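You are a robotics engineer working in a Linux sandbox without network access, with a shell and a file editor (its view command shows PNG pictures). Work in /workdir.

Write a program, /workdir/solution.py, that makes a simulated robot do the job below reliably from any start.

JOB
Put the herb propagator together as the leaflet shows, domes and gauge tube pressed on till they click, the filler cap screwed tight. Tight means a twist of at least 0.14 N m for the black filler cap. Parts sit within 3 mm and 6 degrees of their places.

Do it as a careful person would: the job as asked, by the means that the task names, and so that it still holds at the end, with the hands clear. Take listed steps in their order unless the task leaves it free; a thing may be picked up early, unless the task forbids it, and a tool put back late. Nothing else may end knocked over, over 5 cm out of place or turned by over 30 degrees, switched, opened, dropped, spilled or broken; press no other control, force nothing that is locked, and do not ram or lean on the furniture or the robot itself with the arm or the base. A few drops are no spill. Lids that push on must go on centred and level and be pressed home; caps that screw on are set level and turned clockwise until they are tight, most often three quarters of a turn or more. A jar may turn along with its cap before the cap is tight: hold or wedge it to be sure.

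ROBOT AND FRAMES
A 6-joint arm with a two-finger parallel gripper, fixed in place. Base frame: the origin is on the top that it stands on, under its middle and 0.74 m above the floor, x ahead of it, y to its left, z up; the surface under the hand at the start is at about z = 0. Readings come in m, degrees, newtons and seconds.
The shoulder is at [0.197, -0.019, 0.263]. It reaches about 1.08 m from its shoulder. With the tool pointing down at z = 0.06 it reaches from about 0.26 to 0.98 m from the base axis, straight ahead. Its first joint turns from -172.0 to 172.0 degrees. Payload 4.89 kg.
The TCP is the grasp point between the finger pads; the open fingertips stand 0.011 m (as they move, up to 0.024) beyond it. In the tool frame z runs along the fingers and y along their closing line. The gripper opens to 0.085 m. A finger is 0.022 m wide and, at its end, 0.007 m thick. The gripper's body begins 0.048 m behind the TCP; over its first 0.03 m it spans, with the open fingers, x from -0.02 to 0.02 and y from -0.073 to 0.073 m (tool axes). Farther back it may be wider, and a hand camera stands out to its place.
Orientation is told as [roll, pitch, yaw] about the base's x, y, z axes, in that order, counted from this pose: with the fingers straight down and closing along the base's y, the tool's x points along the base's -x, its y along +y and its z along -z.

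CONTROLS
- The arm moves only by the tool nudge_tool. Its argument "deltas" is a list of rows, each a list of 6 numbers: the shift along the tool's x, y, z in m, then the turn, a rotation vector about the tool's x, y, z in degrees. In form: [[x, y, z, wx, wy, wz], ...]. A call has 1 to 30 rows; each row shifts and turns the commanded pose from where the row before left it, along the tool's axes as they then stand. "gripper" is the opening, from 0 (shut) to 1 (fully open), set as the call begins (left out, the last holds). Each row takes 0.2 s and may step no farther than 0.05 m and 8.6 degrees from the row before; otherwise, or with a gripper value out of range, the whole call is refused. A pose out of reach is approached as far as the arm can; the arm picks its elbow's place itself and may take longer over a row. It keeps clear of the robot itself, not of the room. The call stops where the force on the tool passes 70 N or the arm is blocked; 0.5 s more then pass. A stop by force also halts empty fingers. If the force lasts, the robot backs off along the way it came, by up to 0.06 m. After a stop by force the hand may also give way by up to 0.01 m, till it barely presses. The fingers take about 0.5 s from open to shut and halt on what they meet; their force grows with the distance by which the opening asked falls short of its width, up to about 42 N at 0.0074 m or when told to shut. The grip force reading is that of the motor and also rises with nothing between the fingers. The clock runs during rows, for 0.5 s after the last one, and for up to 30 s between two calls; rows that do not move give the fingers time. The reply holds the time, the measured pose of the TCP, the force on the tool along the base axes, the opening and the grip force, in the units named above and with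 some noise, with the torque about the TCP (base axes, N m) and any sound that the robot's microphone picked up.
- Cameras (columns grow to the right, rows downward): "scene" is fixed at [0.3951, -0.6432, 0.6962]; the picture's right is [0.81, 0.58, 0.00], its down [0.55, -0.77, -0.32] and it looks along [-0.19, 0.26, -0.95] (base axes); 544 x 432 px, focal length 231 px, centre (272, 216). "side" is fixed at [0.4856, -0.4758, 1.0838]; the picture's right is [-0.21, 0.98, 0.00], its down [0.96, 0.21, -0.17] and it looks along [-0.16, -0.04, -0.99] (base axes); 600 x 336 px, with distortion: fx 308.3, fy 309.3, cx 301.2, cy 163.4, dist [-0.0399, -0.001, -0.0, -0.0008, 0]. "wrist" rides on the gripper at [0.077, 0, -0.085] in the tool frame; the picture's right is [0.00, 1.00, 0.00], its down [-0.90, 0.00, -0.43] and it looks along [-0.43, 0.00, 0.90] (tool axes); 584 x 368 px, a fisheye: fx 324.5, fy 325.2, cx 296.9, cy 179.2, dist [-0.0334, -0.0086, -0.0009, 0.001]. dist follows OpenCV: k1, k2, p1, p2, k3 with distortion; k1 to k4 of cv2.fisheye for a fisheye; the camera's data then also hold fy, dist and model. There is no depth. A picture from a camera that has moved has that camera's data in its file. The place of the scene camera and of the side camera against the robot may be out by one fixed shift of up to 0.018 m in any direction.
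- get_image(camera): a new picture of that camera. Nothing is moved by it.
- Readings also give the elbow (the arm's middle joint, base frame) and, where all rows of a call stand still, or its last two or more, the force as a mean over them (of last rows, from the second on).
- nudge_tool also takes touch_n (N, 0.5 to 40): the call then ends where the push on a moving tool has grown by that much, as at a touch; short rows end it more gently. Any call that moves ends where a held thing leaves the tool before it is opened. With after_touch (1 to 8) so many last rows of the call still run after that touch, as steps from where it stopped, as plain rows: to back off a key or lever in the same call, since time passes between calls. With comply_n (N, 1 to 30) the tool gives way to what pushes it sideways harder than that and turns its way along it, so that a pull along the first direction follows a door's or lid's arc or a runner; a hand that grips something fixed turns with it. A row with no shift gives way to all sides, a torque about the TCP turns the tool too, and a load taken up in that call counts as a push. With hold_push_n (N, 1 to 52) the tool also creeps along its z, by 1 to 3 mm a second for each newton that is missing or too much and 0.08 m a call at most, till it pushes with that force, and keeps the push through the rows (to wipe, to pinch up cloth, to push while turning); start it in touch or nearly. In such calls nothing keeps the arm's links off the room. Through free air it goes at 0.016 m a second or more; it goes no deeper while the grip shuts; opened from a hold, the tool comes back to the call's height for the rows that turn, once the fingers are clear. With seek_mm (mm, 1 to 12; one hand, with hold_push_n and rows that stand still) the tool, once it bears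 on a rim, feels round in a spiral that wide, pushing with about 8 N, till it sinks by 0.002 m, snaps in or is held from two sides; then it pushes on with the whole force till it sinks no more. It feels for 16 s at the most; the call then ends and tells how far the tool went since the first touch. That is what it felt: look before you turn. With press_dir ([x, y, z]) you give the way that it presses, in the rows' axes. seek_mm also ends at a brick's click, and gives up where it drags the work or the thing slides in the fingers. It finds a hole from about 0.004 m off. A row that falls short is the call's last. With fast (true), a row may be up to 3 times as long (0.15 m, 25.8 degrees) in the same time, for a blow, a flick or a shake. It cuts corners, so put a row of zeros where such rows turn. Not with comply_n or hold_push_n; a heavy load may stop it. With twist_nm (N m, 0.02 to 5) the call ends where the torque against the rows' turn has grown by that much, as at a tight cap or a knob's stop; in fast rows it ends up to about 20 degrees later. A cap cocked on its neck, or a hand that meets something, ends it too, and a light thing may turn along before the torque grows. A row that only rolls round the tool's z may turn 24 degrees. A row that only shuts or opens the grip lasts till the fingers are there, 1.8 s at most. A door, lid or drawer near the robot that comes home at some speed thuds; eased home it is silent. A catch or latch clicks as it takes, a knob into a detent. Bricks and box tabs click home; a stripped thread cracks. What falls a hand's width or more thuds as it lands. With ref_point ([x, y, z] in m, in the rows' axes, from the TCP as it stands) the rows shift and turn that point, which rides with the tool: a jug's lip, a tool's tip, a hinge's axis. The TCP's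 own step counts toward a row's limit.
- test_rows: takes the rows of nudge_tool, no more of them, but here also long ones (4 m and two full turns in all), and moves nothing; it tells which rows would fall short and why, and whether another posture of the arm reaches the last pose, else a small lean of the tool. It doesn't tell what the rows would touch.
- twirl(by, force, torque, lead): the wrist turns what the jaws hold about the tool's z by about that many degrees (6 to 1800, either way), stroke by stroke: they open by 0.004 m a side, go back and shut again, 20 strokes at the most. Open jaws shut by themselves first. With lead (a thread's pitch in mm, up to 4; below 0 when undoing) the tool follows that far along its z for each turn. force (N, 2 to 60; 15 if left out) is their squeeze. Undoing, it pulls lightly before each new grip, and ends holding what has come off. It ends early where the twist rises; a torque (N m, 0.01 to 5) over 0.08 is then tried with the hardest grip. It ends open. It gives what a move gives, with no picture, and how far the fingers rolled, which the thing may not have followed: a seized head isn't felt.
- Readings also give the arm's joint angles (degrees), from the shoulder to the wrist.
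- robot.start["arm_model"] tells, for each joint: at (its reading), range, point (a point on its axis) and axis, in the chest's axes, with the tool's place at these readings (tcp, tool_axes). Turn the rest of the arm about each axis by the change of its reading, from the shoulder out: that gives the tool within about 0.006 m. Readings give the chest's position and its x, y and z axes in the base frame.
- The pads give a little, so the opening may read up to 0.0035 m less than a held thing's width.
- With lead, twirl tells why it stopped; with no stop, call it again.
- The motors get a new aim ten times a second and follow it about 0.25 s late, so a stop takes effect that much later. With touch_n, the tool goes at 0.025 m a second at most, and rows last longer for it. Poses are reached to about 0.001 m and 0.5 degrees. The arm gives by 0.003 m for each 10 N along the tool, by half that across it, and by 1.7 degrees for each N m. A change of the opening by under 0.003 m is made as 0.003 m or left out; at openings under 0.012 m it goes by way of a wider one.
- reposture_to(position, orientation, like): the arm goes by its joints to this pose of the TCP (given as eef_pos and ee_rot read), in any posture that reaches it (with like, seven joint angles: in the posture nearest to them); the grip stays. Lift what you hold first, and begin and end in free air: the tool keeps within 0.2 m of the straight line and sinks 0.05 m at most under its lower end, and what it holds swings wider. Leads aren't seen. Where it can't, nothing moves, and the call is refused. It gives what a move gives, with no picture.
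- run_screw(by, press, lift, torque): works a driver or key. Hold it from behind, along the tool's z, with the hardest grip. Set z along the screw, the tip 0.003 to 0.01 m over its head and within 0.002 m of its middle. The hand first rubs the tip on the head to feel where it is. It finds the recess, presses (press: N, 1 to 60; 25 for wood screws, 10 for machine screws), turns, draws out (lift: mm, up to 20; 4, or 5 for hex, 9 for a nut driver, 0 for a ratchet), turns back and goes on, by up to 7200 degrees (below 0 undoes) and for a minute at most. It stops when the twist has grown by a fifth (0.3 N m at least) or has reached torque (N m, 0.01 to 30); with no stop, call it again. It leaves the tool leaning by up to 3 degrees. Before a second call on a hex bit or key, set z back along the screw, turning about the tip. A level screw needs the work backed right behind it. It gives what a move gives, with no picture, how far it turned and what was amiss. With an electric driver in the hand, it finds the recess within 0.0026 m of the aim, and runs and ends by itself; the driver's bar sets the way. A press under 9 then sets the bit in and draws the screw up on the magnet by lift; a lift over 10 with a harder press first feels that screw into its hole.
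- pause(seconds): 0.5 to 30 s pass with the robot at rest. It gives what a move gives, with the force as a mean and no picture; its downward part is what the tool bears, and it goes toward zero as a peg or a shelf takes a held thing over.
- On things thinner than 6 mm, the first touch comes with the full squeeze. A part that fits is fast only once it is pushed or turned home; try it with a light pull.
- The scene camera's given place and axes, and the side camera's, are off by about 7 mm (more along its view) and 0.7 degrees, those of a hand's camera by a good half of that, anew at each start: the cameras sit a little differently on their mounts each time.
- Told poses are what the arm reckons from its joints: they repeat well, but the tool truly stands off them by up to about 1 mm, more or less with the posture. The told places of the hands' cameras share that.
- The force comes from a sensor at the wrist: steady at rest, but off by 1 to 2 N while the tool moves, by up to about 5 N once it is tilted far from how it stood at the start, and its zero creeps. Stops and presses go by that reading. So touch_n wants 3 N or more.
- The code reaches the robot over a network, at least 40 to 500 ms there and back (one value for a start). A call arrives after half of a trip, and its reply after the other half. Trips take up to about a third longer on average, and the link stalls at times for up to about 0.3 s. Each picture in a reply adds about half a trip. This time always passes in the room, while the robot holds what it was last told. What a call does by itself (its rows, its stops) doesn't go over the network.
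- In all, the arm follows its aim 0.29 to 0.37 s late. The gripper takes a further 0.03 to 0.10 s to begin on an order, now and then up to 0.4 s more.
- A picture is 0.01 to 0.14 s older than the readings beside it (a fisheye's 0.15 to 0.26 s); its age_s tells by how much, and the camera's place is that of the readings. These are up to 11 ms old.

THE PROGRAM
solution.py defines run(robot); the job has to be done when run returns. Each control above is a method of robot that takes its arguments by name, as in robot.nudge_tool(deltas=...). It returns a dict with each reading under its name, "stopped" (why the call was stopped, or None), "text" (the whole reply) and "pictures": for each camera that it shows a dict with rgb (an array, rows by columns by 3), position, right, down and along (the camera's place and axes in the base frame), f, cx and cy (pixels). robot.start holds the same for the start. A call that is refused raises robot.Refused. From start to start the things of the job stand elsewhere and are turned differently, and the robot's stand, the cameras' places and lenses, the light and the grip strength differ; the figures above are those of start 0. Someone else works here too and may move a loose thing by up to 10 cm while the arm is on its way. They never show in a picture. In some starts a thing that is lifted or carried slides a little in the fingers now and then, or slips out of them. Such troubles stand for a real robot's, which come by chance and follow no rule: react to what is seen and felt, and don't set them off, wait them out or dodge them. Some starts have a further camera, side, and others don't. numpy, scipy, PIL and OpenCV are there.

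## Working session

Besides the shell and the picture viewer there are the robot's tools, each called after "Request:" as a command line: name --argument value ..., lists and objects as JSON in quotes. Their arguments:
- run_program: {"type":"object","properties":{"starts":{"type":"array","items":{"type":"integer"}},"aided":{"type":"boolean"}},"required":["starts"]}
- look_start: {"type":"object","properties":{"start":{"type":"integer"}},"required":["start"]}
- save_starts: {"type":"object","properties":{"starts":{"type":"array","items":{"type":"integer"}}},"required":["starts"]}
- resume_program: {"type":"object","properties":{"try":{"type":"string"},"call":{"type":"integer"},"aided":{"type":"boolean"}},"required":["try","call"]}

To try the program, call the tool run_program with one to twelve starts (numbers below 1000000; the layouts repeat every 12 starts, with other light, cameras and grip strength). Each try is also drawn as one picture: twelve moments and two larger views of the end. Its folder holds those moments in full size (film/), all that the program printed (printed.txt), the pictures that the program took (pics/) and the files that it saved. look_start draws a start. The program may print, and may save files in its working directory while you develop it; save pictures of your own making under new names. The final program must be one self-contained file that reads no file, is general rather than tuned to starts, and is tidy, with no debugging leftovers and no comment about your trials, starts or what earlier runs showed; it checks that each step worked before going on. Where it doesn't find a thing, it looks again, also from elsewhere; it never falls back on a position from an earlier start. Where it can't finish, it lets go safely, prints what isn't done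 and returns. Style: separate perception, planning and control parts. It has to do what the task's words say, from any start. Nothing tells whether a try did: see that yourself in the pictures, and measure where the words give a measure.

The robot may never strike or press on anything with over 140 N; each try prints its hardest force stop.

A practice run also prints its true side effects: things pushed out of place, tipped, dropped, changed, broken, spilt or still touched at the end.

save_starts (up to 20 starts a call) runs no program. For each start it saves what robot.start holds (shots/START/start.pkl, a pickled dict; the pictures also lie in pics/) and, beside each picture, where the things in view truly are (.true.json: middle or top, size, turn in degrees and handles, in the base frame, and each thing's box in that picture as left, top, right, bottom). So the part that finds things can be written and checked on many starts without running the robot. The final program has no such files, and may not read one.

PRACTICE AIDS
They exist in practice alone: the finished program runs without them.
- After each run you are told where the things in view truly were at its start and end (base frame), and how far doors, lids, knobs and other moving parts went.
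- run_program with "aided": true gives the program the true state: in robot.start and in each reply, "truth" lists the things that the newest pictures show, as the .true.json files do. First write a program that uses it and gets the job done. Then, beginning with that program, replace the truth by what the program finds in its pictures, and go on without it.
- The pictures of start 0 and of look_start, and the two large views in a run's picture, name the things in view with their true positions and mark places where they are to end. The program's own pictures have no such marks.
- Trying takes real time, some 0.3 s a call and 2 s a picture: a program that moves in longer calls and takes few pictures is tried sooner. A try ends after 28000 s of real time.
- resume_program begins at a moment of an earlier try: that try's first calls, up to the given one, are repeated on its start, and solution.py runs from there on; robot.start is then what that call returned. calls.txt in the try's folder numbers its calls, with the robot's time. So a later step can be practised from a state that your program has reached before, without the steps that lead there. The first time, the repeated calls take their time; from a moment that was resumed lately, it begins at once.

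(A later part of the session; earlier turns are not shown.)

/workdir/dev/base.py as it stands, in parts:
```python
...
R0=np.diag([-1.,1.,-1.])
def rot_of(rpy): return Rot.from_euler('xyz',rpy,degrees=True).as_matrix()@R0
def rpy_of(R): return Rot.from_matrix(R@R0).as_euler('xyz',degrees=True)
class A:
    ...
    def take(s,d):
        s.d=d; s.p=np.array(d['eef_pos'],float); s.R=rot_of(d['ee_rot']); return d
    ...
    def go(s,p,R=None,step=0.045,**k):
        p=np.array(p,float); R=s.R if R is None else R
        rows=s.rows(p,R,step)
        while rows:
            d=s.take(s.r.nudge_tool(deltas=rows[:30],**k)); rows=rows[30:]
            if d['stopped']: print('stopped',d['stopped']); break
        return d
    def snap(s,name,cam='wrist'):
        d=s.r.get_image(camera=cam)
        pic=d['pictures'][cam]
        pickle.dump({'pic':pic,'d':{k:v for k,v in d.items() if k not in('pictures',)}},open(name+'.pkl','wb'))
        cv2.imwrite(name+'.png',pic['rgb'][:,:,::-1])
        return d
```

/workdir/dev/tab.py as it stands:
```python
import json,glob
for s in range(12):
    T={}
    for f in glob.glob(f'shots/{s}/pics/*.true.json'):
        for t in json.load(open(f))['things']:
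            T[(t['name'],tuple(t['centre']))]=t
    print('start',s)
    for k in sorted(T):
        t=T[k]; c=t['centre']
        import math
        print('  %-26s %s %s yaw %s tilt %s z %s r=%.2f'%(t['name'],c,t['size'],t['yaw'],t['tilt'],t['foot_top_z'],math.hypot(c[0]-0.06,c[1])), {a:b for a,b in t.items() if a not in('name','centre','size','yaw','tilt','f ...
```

```bash
cd /workdir; cat > dev/cam.py <<'E'
import numpy as np, cv2
def project(pic,P):
    P=np.asarray(P,float); d=P-np.asarray(pic['position'])
    x=d@np.asarray(pic['right']); y=d@np.asarray(pic['down']); z=d@np.asarray(pic['along'])
    f=pic['f']; fy=pic.get('fy',f); k=pic.get('dist')
    if pic.get('model')=='fisheye':
        r=np.hypot(x,y); th=np.arctan2(r,z); t2=th*th
        td=th*(1+t2*(k[0]+t2*(k[1]+t2*(k[2]+t2*k[3]))))
        s=td/np.maximum(r,1e-12); u=x*s; v=y*s
    else:
        u=x/z; v=y/z
        if k is not None:
            r2=u*u+v*v; rad=1+r2*(k[0]+r2*(k[1]+r2*k[4]))
            u,v=u*rad+2*k[2]*u*v+k[3]*(r2+2*u*u), v*rad+k[2]*(r2+2*v*v)+2*k[3]*u*v
    return np.stack([u*f+pic['cx'],v*fy+pic['cy']],-1)
def rectify(pic,o,ex,ey,w,h,res):
    X,Y=np.meshgrid(np.arange(w),np.arange(h))
    P=np.asarray(o)+X[...,None]*res*np.asarray(ex)+Y[...,None]*res*np.asarray(ey)
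    uv=project(pic,P).astype(np.float32)
    return cv2.remap(pic['rgb'],uv[...,0],uv[...,1],cv2.INTER_CUBIC)
E
cat > dev/leaf.py <<'E'
import sys; sys.path.insert(0,'dev')
from cam import *; import pickle
ims=[]
for i in range(9):
    p=pickle.load(open(f'runs/003_start0/leaf{i}.pkl','rb'))['pic']
    ims.append(p['rgb'][::-1,::-1])
cv2.imwrite('dev/a.png',cv2.resize(ims[0],None,fx=2.5,fy=2.5,interpolation=cv2.INTER_CUBIC)[:,:,::-1])
M=np.vstack([np.hstack(ims[1:3]),np.hstack(ims[3:5])])
cv2.imwrite('dev/b.png',cv2.resize(M,None,fx=1.5,fy=1.5,interpolation=cv2.INTER_CUBIC)[:,:,::-1])
M=np.vstack([np.hstack(ims[5:7]),np.hstack(ims[7:9])])
cv2.imwrite('dev/c.png',cv2.resize(M,None,fx=1.5,fy=1.5,interpolation=cv2.INTER_CUBIC)[:,:,::-1])
E
python3 dev/leaf.py
```

```text
(no output)
```

View /workdir/dev/a.png

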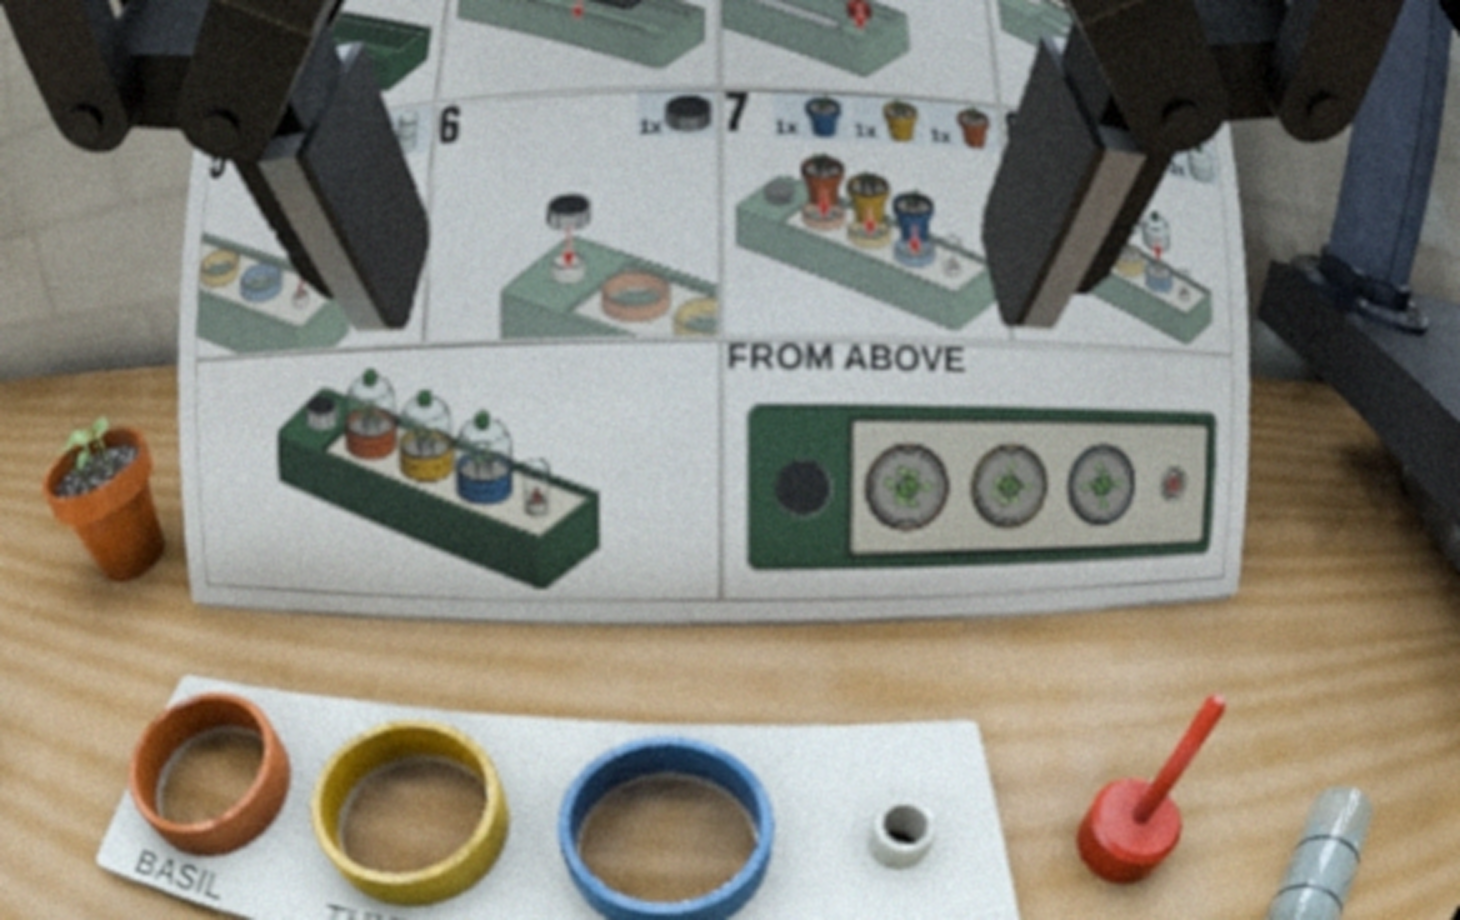

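View /workdir/dev/b.png

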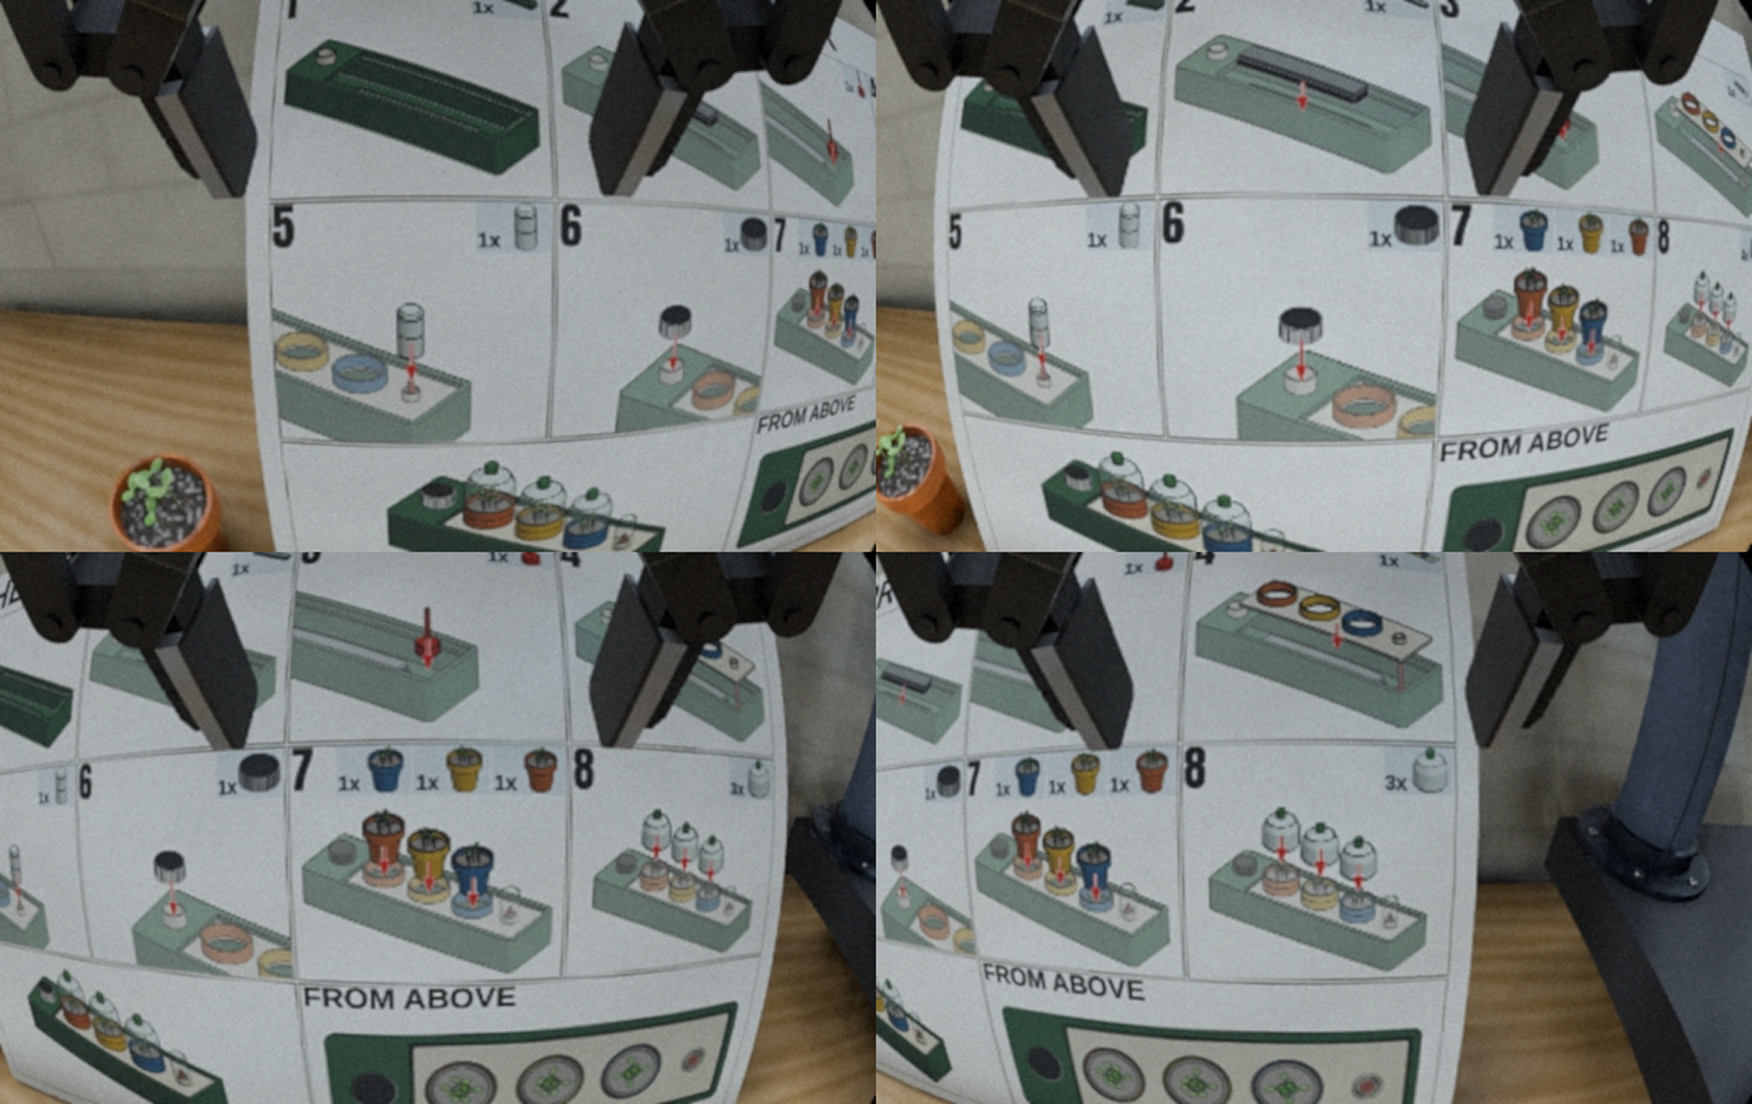

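View /workdir/dev/c.png

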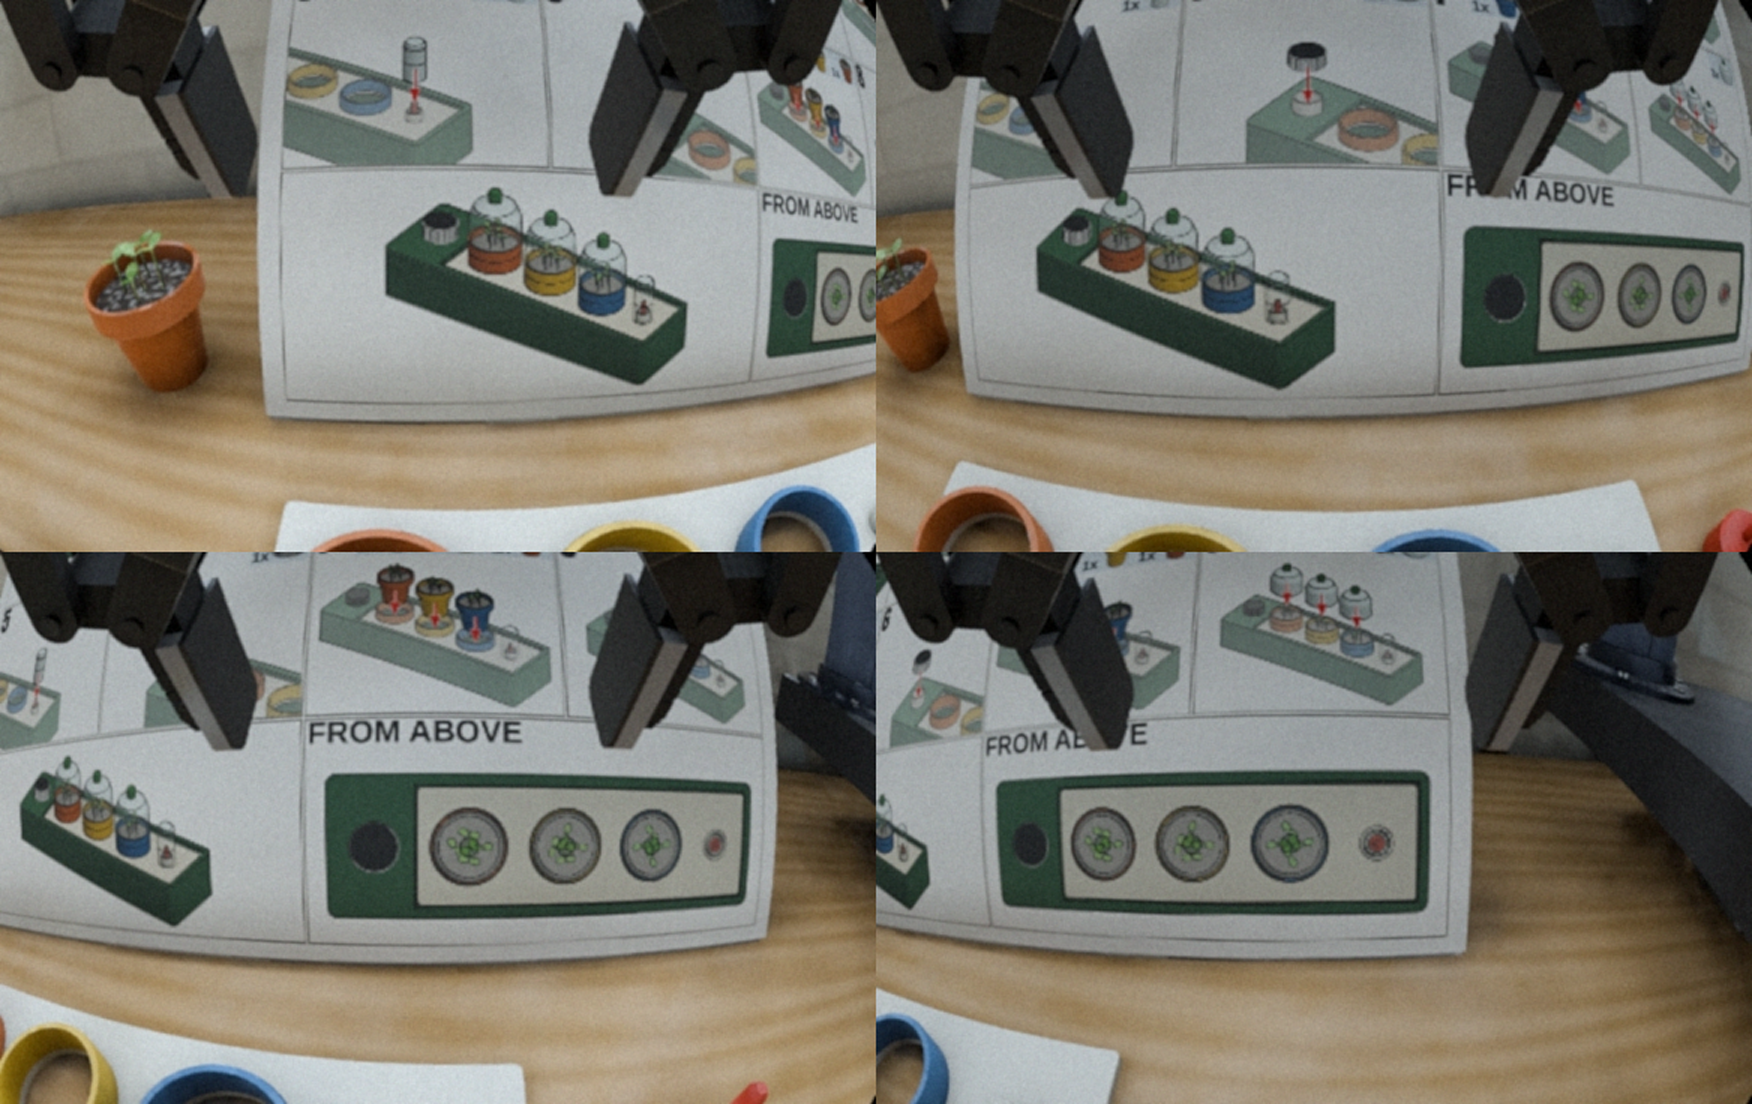

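```bash
cd /workdir
python3 - <<'E'
import pickle,numpy as np
for s in range(12):
    d=pickle.load(open(f'shots/{s}/start.pkl','rb')); m=d['arm_model']
    P=np.array(m['point']); A=np.array(m['axis']); el=A[1]
    tz=np.array(m['tool_axes'])[2]
    print(s,d['chest position'],P[0],d['joint angles'],np.round([np.linalg.norm(np.cross(P[3]-P[1],el)),np.linalg.norm(np.cross(P[4]-P[3],el)),(P[5]-P[0])@el,np.linalg.norm(np.cross(P[6]-P[5],tz)),(np.array(m['tcp'])-P[5])@tz],4), m['range'][0])
E
cat >> dev/base.py <<'E'
J1=np.array([0.06,0,0.263]); L2,L3,D4,D5,D6=0.425,0.392,0.134,0.1,0.242
QLO=np.array([-170,-95,2,-66,-170,-175.]); QHI=np.array([170,112,164,273,170,175.])
def fk(q):
    q=np.radians(q); er=np.array([np.cos(q[0]),np.sin(q[0]),0]); el=np.array([-er[1],er[0],0]); ez=np.array([0,0,1.])
    d=lambda a: np.sin(a)*er+np.cos(a)*ez
    ph=q[1]+q[2]-q[3]+np.pi/2; u=d(ph); t0=d(ph+np.pi/2)
    W=J1+L2*d(q[1])+L3*d(q[1]+q[2])+D4*el+D5*u
    R=np.stack([-u,el,t0],1)
    R=R@Rot.from_rotvec([q[4]-np.pi/2,0,0]).as_matrix()@Rot.from_rotvec([0,0,q[5]]).as_matrix()
    return W+D6*R[:,2],R
def ik(p,R):
    W=np.asarray(p)-D6*R[:,2]-J1; r=np.hypot(W[0],W[1])
    if r<D4+1e-3: return None
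    q1=np.arctan2(W[1],W[0])-np.arcsin(D4/r)
    er=np.array([np.cos(q1),np.sin(q1),0]); el=np.array([-er[1],er[0],0])
    u=np.cross(R[:,2],el); u/=np.linalg.norm(u); ph=np.arctan2(u@er,u[2])
    if ph<-np.pi/2: ph+=2*np.pi
    V=W-D5*u; a,b=V@er,V[2]; c=(a*a+b*b-L2*L2-L3*L3)/(2*L2*L3)
    if abs(c)>1: return None
    q3=np.arccos(c); q2=np.arctan2(a,b)-np.arctan2(L3*np.sin(q3),L2+L3*c)
    q4=q2+q3-ph+np.pi/2; t0=np.cross(el,u)
    q5=np.pi/2+np.arctan2(-R[:,2]@el,R[:,2]@t0)
    y0=np.cross(R[:,2],-u); q6=np.arctan2(R[:,0]@y0,R[:,0]@-u)
    q=np.degrees([q1,q2,q3,q4,q5,q6]); q[0]=(q[0]+180)%360-180
    return q if np.all(q>=QLO) and np.all(q<=QHI) else None
CAM=np.array([0.077,0,-0.085]); CT=25.5
def view_pose(target,dist,az,elev):
    # camera looks along azimuth az, elev degrees below the horizon
    R=Rot.from_euler('z',az,degrees=True).as_matrix()@Rot.from_euler('y',elev-(90-CT),degrees=True).as_matrix()@R0
    al=R@np.array([-np.sin(np.radians(CT)),0,np.cos(np.radians(CT))])
    return np.array(target)-dist*al-R@CAM,R
def gojoint(a,p,R,**k):
    q1=ik(p,R)
    if q1 is None: print('no ik',p); return None
    q0=ik(a.p,a.R); n=2
    while True:
        ps=[fk(q0+(q1-q0)*i/n) for i in range(n+1)]
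        rows=[]
        for (pa,Ra),(pb,Rb) in zip(ps,ps[1:]):
            rows.append([float(v) for v in np.r_[Ra.T@(pb-pa),Rot.from_matrix(Ra.T@Rb).as_rotvec(degrees=True)]])
        r=np.array(rows)
        if np.linalg.norm(r[:,:3],axis=1).max()<0.048 and np.linalg.norm(r[:,3:],axis=1).max()<8.4: break
        n+=1
    while rows:
        d=a.take(a.r.nudge_tool(deltas=rows[:30],**k)); rows=rows[30:]
        if d['stopped']: print('stopped',d['stopped']); break
    return d
def hop(a,p,R,z=0.2,**k):
    if ik(p,R) is None: print('no ik',p); return None
    if a.p[2]<z-0.01: a.go([a.p[0],a.p[1],z])
    gojoint(a,[p[0],p[1],max(z,p[2])],R,**k)
    return a.go(p,R)
E
cat > dev/t.py <<'E'
exec(open('dev/base.py').read())
for s in range(12):
    d=pickle.load(open(f'shots/{s}/start.pkl','rb')); q=np.delete(d['joint angles'],2)
    p,R=fk(q); print(np.round(p-d['eef_pos'],4),np.round(rpy_of(R),1),np.round(ik(p,R)-q,3))
q=[-84.9, 19.6, 115.4, 132.0, 119.3, 95.1]; p,R=fk(q); print(p,rpy_of(R),ik(p,R))
E
python3 dev/t.py
```

```text
0 [-0.0001, -0.0, 0.263] [0.06 0.   0.  ] [-97.8, 2.6, 0.0, 101.9, 104.5, 90.0, -97.8] [0.425  0.392  0.134  0.1    0.2421] [-170.0, 170.0]
1 [0.0, -0.0001, 0.2631] [0.06 0.   0.  ] [-2.1, -4.6, 0.0, 107.6, 103.1, 89.9, -2.1] [0.425  0.3921 0.134  0.0999 0.242 ] [-170.0, 170.0]
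2 [0.0001, 0.0001, 0.263] [0.06 0.   0.  ] [60.9, 15.9, 0.0, 97.9, 113.8, 90.0, 60.9] [0.425  0.392  0.134  0.1    0.2421] [-170.0, 170.0]
3 [-0.0, 0.0001, 0.263] [0.06 0.   0.  ] [-107.3, -2.9, 0.0, 108.3, 105.4, 90.1, -107.3] [0.425  0.3919 0.134  0.1    0.2421] [-170.0, 170.0]
4 [-0.0001, 0.0002, 0.2631] [0.06 0.   0.  ] [-0.5, -2.9, 0.0, 106.2, 103.3, 90.0, -0.6] [0.4251 0.392  0.1341 0.1    0.242 ] [-170.0, 170.0]
5 [-0.0003, -0.0001, 0.263] [0.06 0.   0.  ] [-70.8, 7.6, 0.0, 104.9, 112.5, 90.0, -70.8] [0.425  0.3919 0.134  0.1    0.242 ] [-170.0, 170.0]
6 [-0.0, 0.0001, 0.263] [0.06 0.   0.  ] [-85.4, -5.9, 0.0, 111.2, 105.3, 90.0, -85.4] [0.4251 0.3921 0.134  0.1    0.242 ] [-170.0, 170.0]
7 [0.0002, 0.0001, 0.2629] [0.06 0.   0.  ] [-77.4, 14.1, 0.0, 96.1, 110.1, 90.0, -77.4] [0.425  0.392  0.134  0.1001 0.242 ] [-170.0, 170.0]
8 [0.0001, 0.0001, 0.263] [0.06 0.   0.  ] [-79.6, -7.8, 0.0, 113.4, 105.7, 90.1, -79.6] [0.425  0.392  0.134  0.0999 0.2421] [-170.0, 170.0]
9 [-0.0001, -0.0001, 0.263] [0.06 0.   0.  ] [-65.6, 5.4, 0.0, 100.3, 105.7, 90.0, -65.7] [0.4251 0.392  0.134  0.1    0.2421] [-170.0, 170.0]
10 [0.0, 0.0, 0.2629] [0.06 0.   0.  ] [-73.2, -10.2, 0.0, 111.3, 101.2, 90.0, -73.1] [0.4251 0.392  0.134  0.1    0.2421] [-170.0, 170.0]
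11 [0.0001, -0.0, 0.2627] [0.06 0.   0.  ] [-84.7, -0.7, 0.0, 112.4, 111.6, 90.0, -84.7] [0.425  0.392  0.134  0.1001 0.242 ] [-170.0, 170.0]
[ 0.0006  0.     -0.0002] [ 0.  0. -0.] [0. 0. 0. 0. 0. 0.]
[ 0.0003 -0.0003  0.0001] [ 0.1 -0.1  0. ] [0. 0. 0. 0. 0. 0.]
[ 0.0003 -0.0003  0.0001] [-0.  0. -0.] [ 0.  0. -0.  0.  0.  0.]
[ 0.     -0.0002 -0.0003] [0.  0.1 0. ] [ 0.  0. -0. -0.  0.  0.]
[-0.0001  0.0002  0.0001] [0.  0.  0.1] [ 0.  0.  0.  0.  0. -0.]
[-0.0002  0.0001 -0.0005] [-0.  0.  0.] [ 0. -0.  0.  0.  0.  0.]
[ 0.      0.0001 -0.0006] [-0.  0.  0.] [0. 0. 0. 0. 0. 0.]
[ 0.     -0.      0.0002] [0.1 0.  0. ] [0. 0. 0. 0. 0. 0.]
[-0.0001 -0.0004  0.0005] [-0.1  0.1 -0. ] [0. 0. 0. 0. 0. 0.]
[-0.0002 -0.     -0.0005] [-0.   0.   0.1] [ 0. -0.  0. -0.  0.  0.]
[-0.0004 -0.      0.0002] [-0.1 -0.  -0.1] [ 0.  0.  0. -0.  0.  0.]
[-0.0003  0.0001 -0.0007] [0.1 0.  0. ] [0. 0. 0. 0. 0. 0.]
[ 0.12071684 -0.50517328  0.17020342] [  -0.57138165  -29.43457264 -179.06551071] [-84.9  19.6 115.4 132.  119.3  95.1]
```

```bash
cd /workdir; cat dev/base.py > solution.py; cat >> solution.py <<'E'
def run(robot):
    a=A(robot)
    print(robot.start['truth'][0] if isinstance(robot.start.get('truth'),list) else robot.start.get('truth'))
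    T={'tube':(0.524,-0.408,0.012),'dome':(0.437,-0.393,0.03),'pot':(0.368,-0.585,0.033),'float':(0.2,-0.296,0.03),'cap':(0.109,-0.306,0.008),
       'neck':(0.261,-0.665,0.07),'fring':(0.257,-0.40,0.02),'mid':(0.259,-0.53,0.03),'collar':(0.14,-0.415,0.01),'ring':(0.14,-0.55,0.01),'wick':(0.053,-0.847,0.01)}
    V={'tube':[(0.19,166,32),(0.15,166,70),(0.19,-104,32),(0.19,76,35),(0.15,-104,70)],
       'dome':[(0.19,180,28),(0.16,180,65),(0.19,-120,28)],
       'pot':[(0.19,180,28),(0.16,180,65),(0.19,-135,28)],
       'float':[(0.19,180,28),(0.16,180,65)],
       'cap':[(0.19,180,35),(0.15,180,70)],
       'neck':[(0.17,180,25),(0.15,180,70),(0.17,120,35)],
       'fring':[(0.2,180,65),(0.2,90,55),(0.22,-90,75)],
       'mid':[(0.26,180,65),(0.26,-90,65),(0.26,90,65),(0.26,180,88)],
       'collar':[(0.2,180,50),(0.15,180,80)],
       'ring':[(0.22,180,55),(0.25,180,85)],
       'wick':[(0.22,-151,45),(0.22,-100,60)]}
    for k,vs in V.items():
        for i,v in enumerate(vs):
            p,R=view_pose(T[k],*v)
            d=hop(a,p,R,0.17)
            if d: 
                a.snap('%s%d'%(k,i)); print(k,i,np.round((a.p-p)*1000,1),np.round(Rot.from_matrix(a.R@R.T).as_rotvec(degrees=True),2))
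    hop(a,[0.35,-0.45,0.2],rot_of([0,0,-90]),0.22)
    for i in range(3):
        d=a.take(robot.nudge_tool(deltas=[[0]*6])); print(d['eef_pos'],d['ee_rot'],d['t'])
    for i in range(4):
        d=a.take(robot.nudge_tool(deltas=[[0.0005,0,0,0,0,0]])); print(d['eef_pos'],d['ee_rot'],d['t'])
    for i in range(4):
        d=a.take(robot.nudge_tool(deltas=[[0,0.0005,0,0,0,0]])); print(d['eef_pos'],d['ee_rot'],d['t'])
    for i in range(4):
        d=a.take(robot.nudge_tool(deltas=[[0,0,0.0005,0,0,0.2]])); print(d['eef_pos'],d['ee_rot'],d['t'])
    for g in (1,0.75,0.5,0.3,0):
        d=a.take(robot.nudge_tool(deltas=[[0]*6],gripper=g)); print(g,d['width'],d['finger_force'],d['t'])
        a.snap('g%d'%(g*100)); a.snap('gs%d'%(g*100),'scene')
E
```

```text
(no output)
```

Request:
run_program --starts '[7]' --aided true

```text
start 7: the program ran to its end; ended at 251 s after 154 calls; force stops 0; side effects: none; picture: runs/004_start7/film.png
truly, at the start (base frame, m): green herb trough middle [0.259, -0.523, 0.035], turned 91.0 degrees; felt wick bar middle [0.053, -0.847, 0.009], turned -61.0 degrees; red float middle [0.2, -0.296, 0.034], turned -106.0 degrees; cream pot deck middle [0.14, -0.52, 0.01], turned 90.0 degrees; orange basil pot middle [0.368, -0.585, 0.033], turned 84.0 degrees; yellow thyme pot middle [0.168, -0.86, 0.033], turned 111.0 degrees; blue mint pot middle [0.418, -0.852, 0.033], turned -3.0 degrees; clear dome middle [0.293, -0.247, 0.031], turned -136.0 degrees; clear dome middle [0.185, -0.171, 0.031], turned 118.0 degrees; clear dome middle [0.437, -0.393, 0.031], turned -146.0 degrees; clear gauge tube middle [0.524, -0.408, 0.013], turned -104.0 degrees; black filler cap middle [0.109, -0.306, 0.008], turned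 169.0 degrees; herb propagator leaflet middle [-0.048, -0.51, 0.133], turned 96.0 degrees
truly, at the end (base frame, m): green herb trough middle [0.259, -0.523, 0.035], turned 91.0 degrees; felt wick bar middle [0.053, -0.847, 0.009], turned -61.0 degrees; red float middle [0.2, -0.296, 0.034], turned -106.0 degrees; cream pot deck middle [0.14, -0.52, 0.01], turned 90.0 degrees; orange basil pot middle [0.368, -0.585, 0.033], turned 84.0 degrees; yellow thyme pot middle [0.168, -0.86, 0.033], turned 111.0 degrees; blue mint pot middle [0.418, -0.852, 0.033], turned -3.0 degrees; clear dome middle [0.293, -0.247, 0.031], turned -136.0 degrees; clear dome middle [0.185, -0.171, 0.031], turned 118.0 degrees; clear dome middle [0.437, -0.393, 0.031], turned -146.0 degrees; clear gauge tube middle [0.524, -0.408, 0.013], turned -104.0 degrees; black filler cap middle [0.078, -0.219, 0.008], turned 165.0 degrees; herb propagator leaflet middle [-0.048, -0.51, 0.133], turned 96.0 degrees
{'name': 'green herb trough', 'centre': [0.259, -0.523, 0.035], 'size': [0.35, 0.105, 0.07], 'yaw': 91.0, 'tilt': 0, 'foot_top_z': [0.0, 0.07]}
tube 0 [0.3 0.3 0.5] [0.13 0.17 0.05]
tube 1 [0.4 0.6 0. ] [ 0.17 -0.15 -0.08]
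tube 2 [0.4 0.3 0. ] [ 0.27 -0.15  0.15]
tube 3 [-0.2 -0.2 -0.1] [ 0.17 -0.13 -0.15]
tube 4 [ 0.3 -0.2 -0.6] [-0.   0.   0.1]
dome 0 [-0.6 -0.2 -0.8] [ 0.   0.  -0.3]
dome 1 [ 0.1 -0.2 -0.2] [ 0.1 -0.1 -0.3]
dome 2 [ 0.3 -0.6 -0.5] [-0.17 -0.09 -0.08]
pot 0 [ 0.6 -0.4 -0.3] [-0.16  0.1  -0.18]
pot 1 [-0.4 -0.5  0.5] [0.2 0.1 0. ]
pot 2 [0.6 0.5 0.2] [0.  0.  0.1]
float 0 [-0.4 -0.2 -0.1] [ 0.08  0.2  -0.16]
float 1 [-0.2  0.4  0.5] [0.4 0.2 0.1]
cap 0 [-0.3  0.3  1. ] [ 0.26  0.   -0.05]
cap 1 [ 5.6  2.1 98.6] [ 1.91  3.69 -0.18]
neck 0 [-0.1  0.2 -0.1] [ 0.23 -0.1   0.01]
neck 1 [-0.1  0.1  0. ] [ 0.2   0.1  -0.18]
neck 2 [ 0.  -0.1 -0.8] [-0.  -0.   0.1]
fring 0 [-0.3  0.1  0.3] [ 0.5  -0.2  -0.19]
fring 1 [1.1 0.2 0.4] [ 0.3   0.2  -0.07]
fring 2 [0.  0.5 0.2] [-0.1   0.29  0.45]
mid 0 [ 0.3 -0.3 -0.5] [-0.1 -0.1 -0. ]
mid 1 [ 0.5 -0.2 -0.1] [0.1 0.1 0. ]
mid 2 [-0.1  0.5 -0.1] [ 0.   0.5 -0.3]
mid 3 [ 0.  -0.6 -0.2] [ 0.  -0.   0.1]
collar 0 [-0.2  0.5 -0.1] [ 0.39  0.5  -0.  ]
collar 1 [ 0.2  0.3 -0.3] [-0.  -0.2 -0.1]
ring 0 [0.2 0.4 0.3] [-0.1  -0.3   0.12]
ring 1 [ 0.6  0.2 -0.2] [ 0.19  0.1  -0.03]
wick 0 [-0.1 -0.5  0.5] [-0.47  0.08  0.03]
wick 1 [-0.5 -0.1 -0.7] [0.31 0.05 0.09]
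[0.3504, -0.4509, 0.2002] [0.1, 0.5, -89.8] 218.4
[0.3504, -0.4509, 0.2002] [0.1, 0.5, -89.8] 219.7
[0.3504, -0.4509, 0.2002] [0.2, 0.5, -89.8] 220.9
[0.3507, -0.4497, 0.2004] [0.1, 0.5, -89.8] 222.2
[0.3507, -0.4498, 0.2004] [0.1, 0.5, -89.8] 223.5
[0.3507, -0.4498, 0.2004] [0.1, 0.5, -89.8] 224.8
[0.3501, -0.4488, 0.2002] [0.2, 0.5, -89.8] 226.1
[0.3508, -0.4482, 0.2001] [0.1, 0.5, -89.8] 227.3
[0.3512, -0.4487, 0.2002] [0.2, 0.5, -89.8] 228.6
[0.3522, -0.4482, 0.2001] [0.1, 0.5, -89.8] 229.9
[0.3522, -0.4482, 0.2001] [0.2, 0.5, -89.8] 231.1
[0.3524, -0.4484, 0.1993] [0.1, 0.5, -89.8] 232.4
[0.3524, -0.4483, 0.1993] [0.2, 0.5, -90.3] 233.7
[0.3522, -0.4482, 0.1979] [0.1, 0.5, -90.3] 235.0
[0.3522, -0.4481, 0.1979] [0.2, 0.5, -90.8] 236.3
1 0.0851 0.1 237.6
0.75 0.0641 0.1 240.4
0.5 0.0419 0.0 243.2
0.3 0.0252 0.1 246.4
0 0.0 33.6 249.4
```

```bash
cd /workdir; cat > dev/mt.py <<'E'
import sys,cv2,numpy as np
# usage: mt.py out cols scale crop(x0,y0,x1,y1 or -) files...
out,cols,sc,crop=sys.argv[1],int(sys.argv[2]),float(sys.argv[3]),sys.argv[4]
ims=[]
for f in sys.argv[5:]:
    im=cv2.imread(f)
    if crop!='-':
        x0,y0,x1,y1=map(int,crop.split(',')); im=im[y0:y1,x0:x1]
    im=cv2.resize(im,None,fx=sc,fy=sc,interpolation=cv2.INTER_CUBIC if sc>1 else cv2.INTER_AREA)
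    cv2.putText(im,f.split('/')[-1][:-4],(3,14),0,0.5,(0,0,255),1); ims.append(im)
h=max(i.shape[0] for i in ims); w=max(i.shape[1] for i in ims)
ims=[np.pad(i,((0,h-i.shape[0]),(0,w-i.shape[1]),(0,0))) for i in ims]
while len(ims)%cols: ims.append(np.zeros_like(ims[0]))
cv2.imwrite(out,np.vstack([np.hstack(ims[i:i+cols]) for i in range(0,len(ims),cols)]))
E
R=runs/004_start7; python3 dev/mt.py dev/a.png 4 2.2 207,89,387,269 $R/tube?.png $R/dome?.png $R/pot?.png $R/float0.png;  python3 dev/mt.py dev/b.png 3 1 - $R/neck?.png $R/fring?.png $R/mid[013].png $R/collar0.png $R/ring0.png $R/wick0.png
```

```text
(no output)
```

View /workdir/dev/a.png

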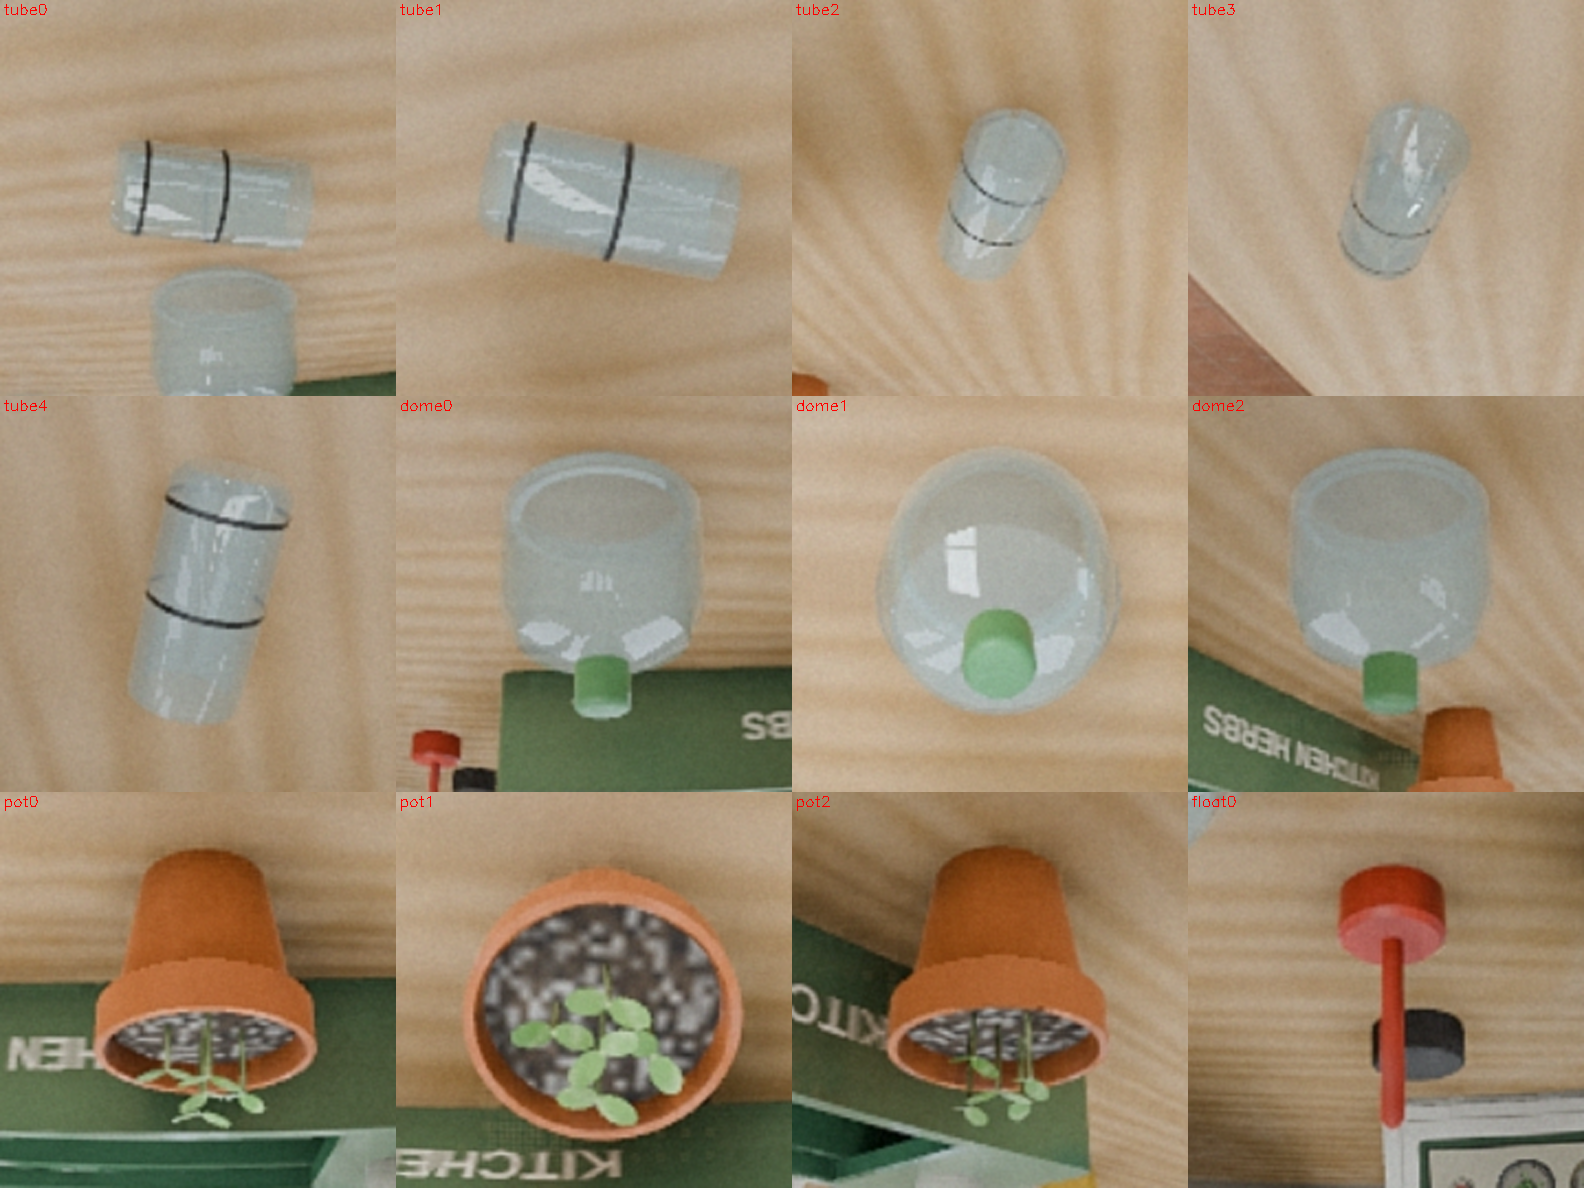

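View /workdir/dev/b.png

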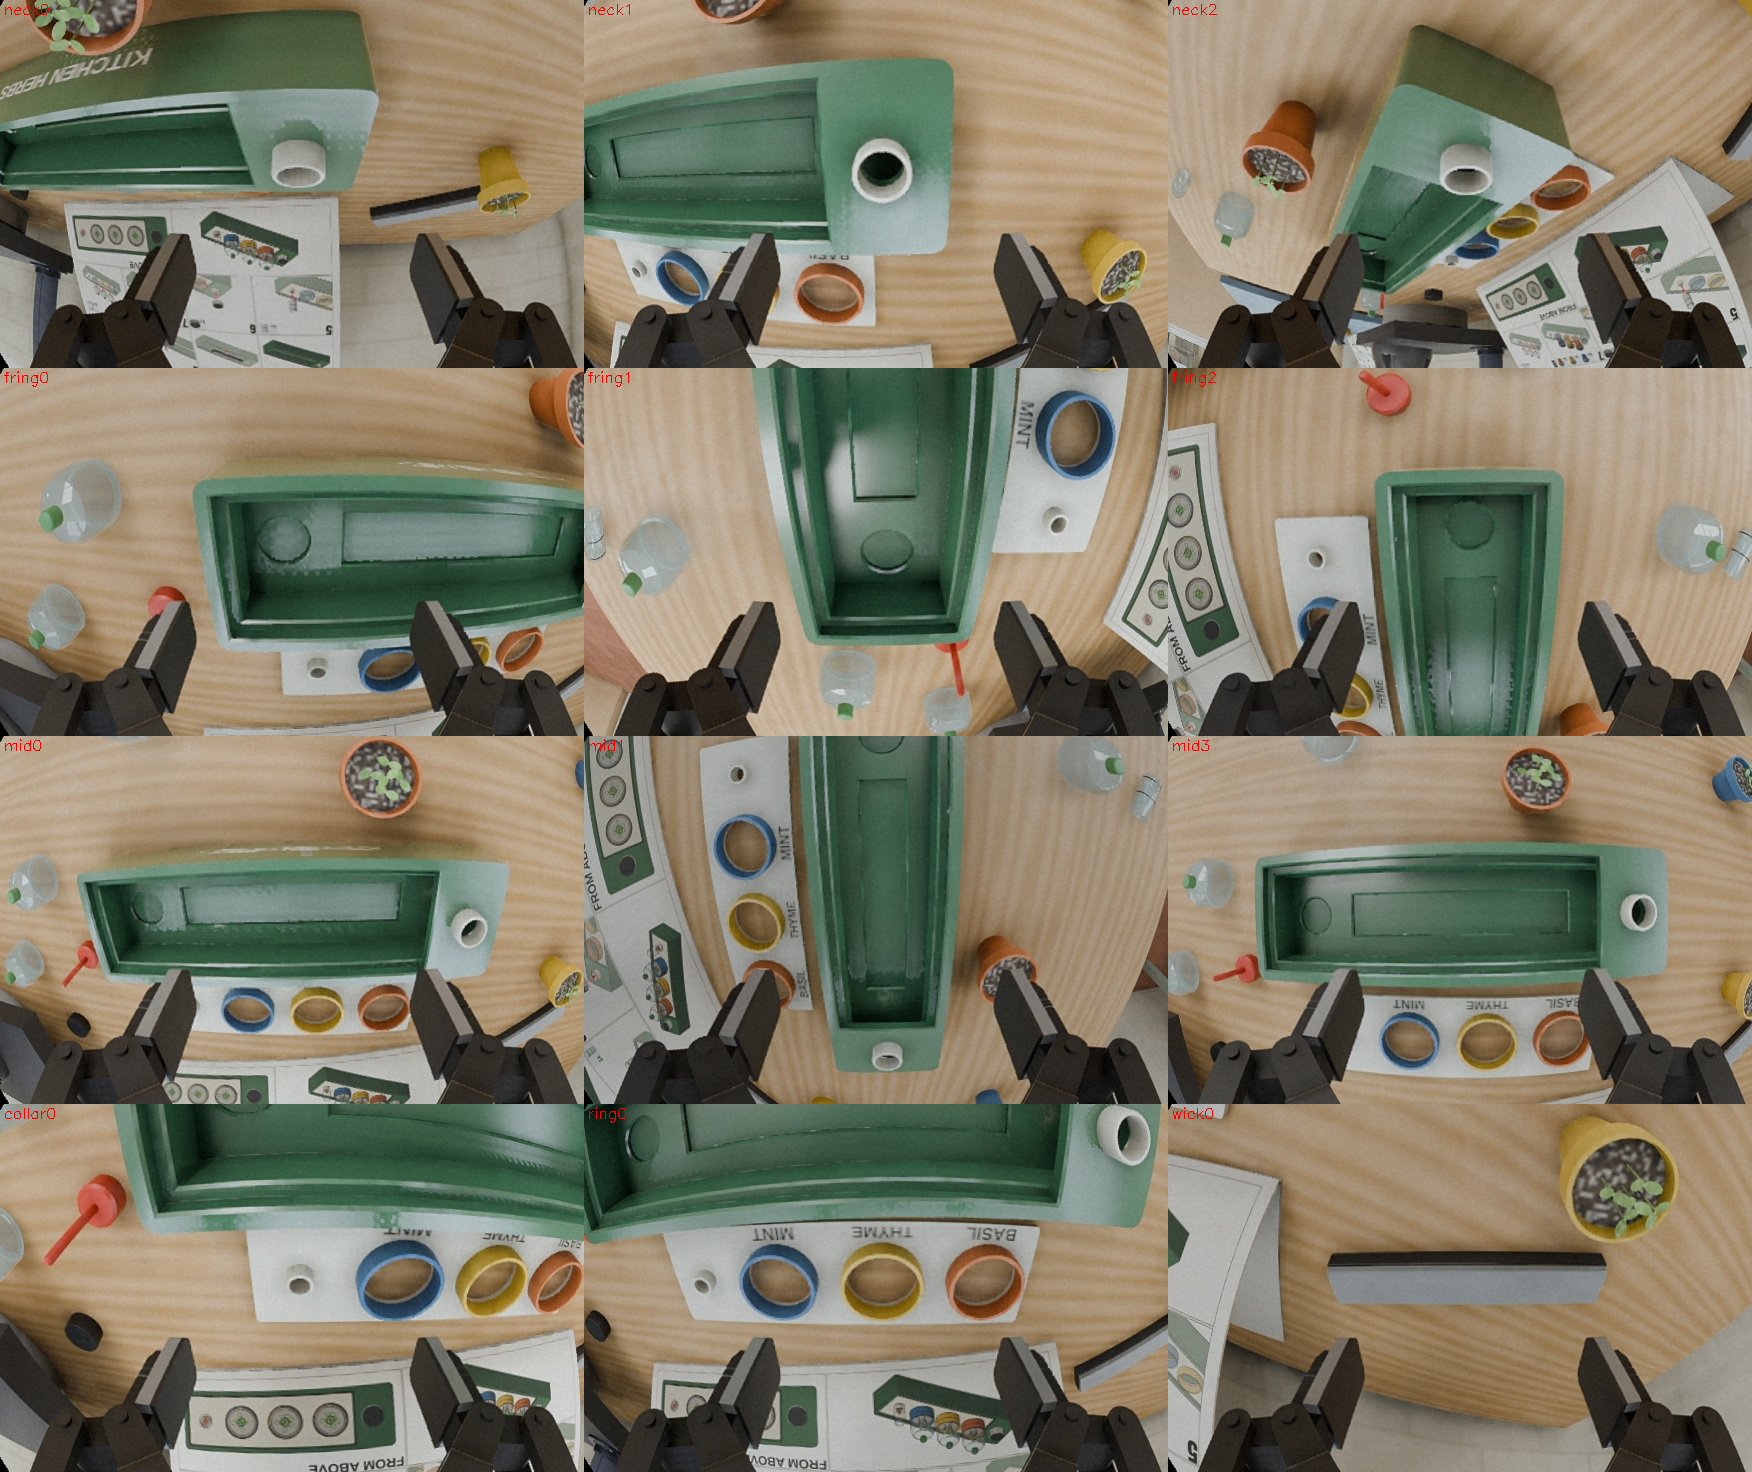

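```bash
cd /workdir; cat > dev/r.py <<'E'
import sys; sys.path.insert(0,'dev')
from cam import *; import pickle
def L(n): return pickle.load(open(f'runs/004_start7/{n}.pkl','rb'))['pic']
def grid(im,x0,y0,res):
    im=im.copy()
    for v in range(-200,201,10):
        x=int(round((v/1000-x0)/res)); y=int(round((v/1000-y0)/res))
        if 0<=x<im.shape[1]:
            cv2.line(im,(x,0),(x,8),(255,255,0),1); 
            if v%20==0: cv2.putText(im,str(v),(x-12,20),0,0.4,(0,0,255),1)
        if 0<=y<im.shape[0]:
            cv2.line(im,(0,y),(8,y),(255,255,0),1); cv2.putText(im,str(v),(10,y+4),0,0.4,(0,0,255),1)
    return im
def rv(n,c,yaw,z,hw=0.06):
    a=np.radians(yaw); ex=np.array([np.cos(a),np.sin(a),0]); ey=np.array([-ex[1],ex[0],0]); res=0.00025
    o=np.array([c[0],c[1],z])-0.2*ex-hw*ey
    return grid(rectify(L(n),o,ex,ey,1600,int(2*hw/res),res),-0.2,-hw,res)
M=np.vstack([rv('mid3',(0.259,-0.523),91,0.07,0.065),rv('mid3',(0.259,-0.523),91,0.012,0.04),rv('ring1',(0.14,-0.52),90,0.019,0.055)])
cv2.imwrite('dev/a.png',M[:,:,::-1])
E
python3 dev/r.py; R=runs/004_start7; python3 dev/mt.py dev/b.png 3 1 - $R/g100.png $R/g50.png $R/g0.png $R/gs100.png $R/gs50.png $R/gs0.png
```

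```text
(no output)
```

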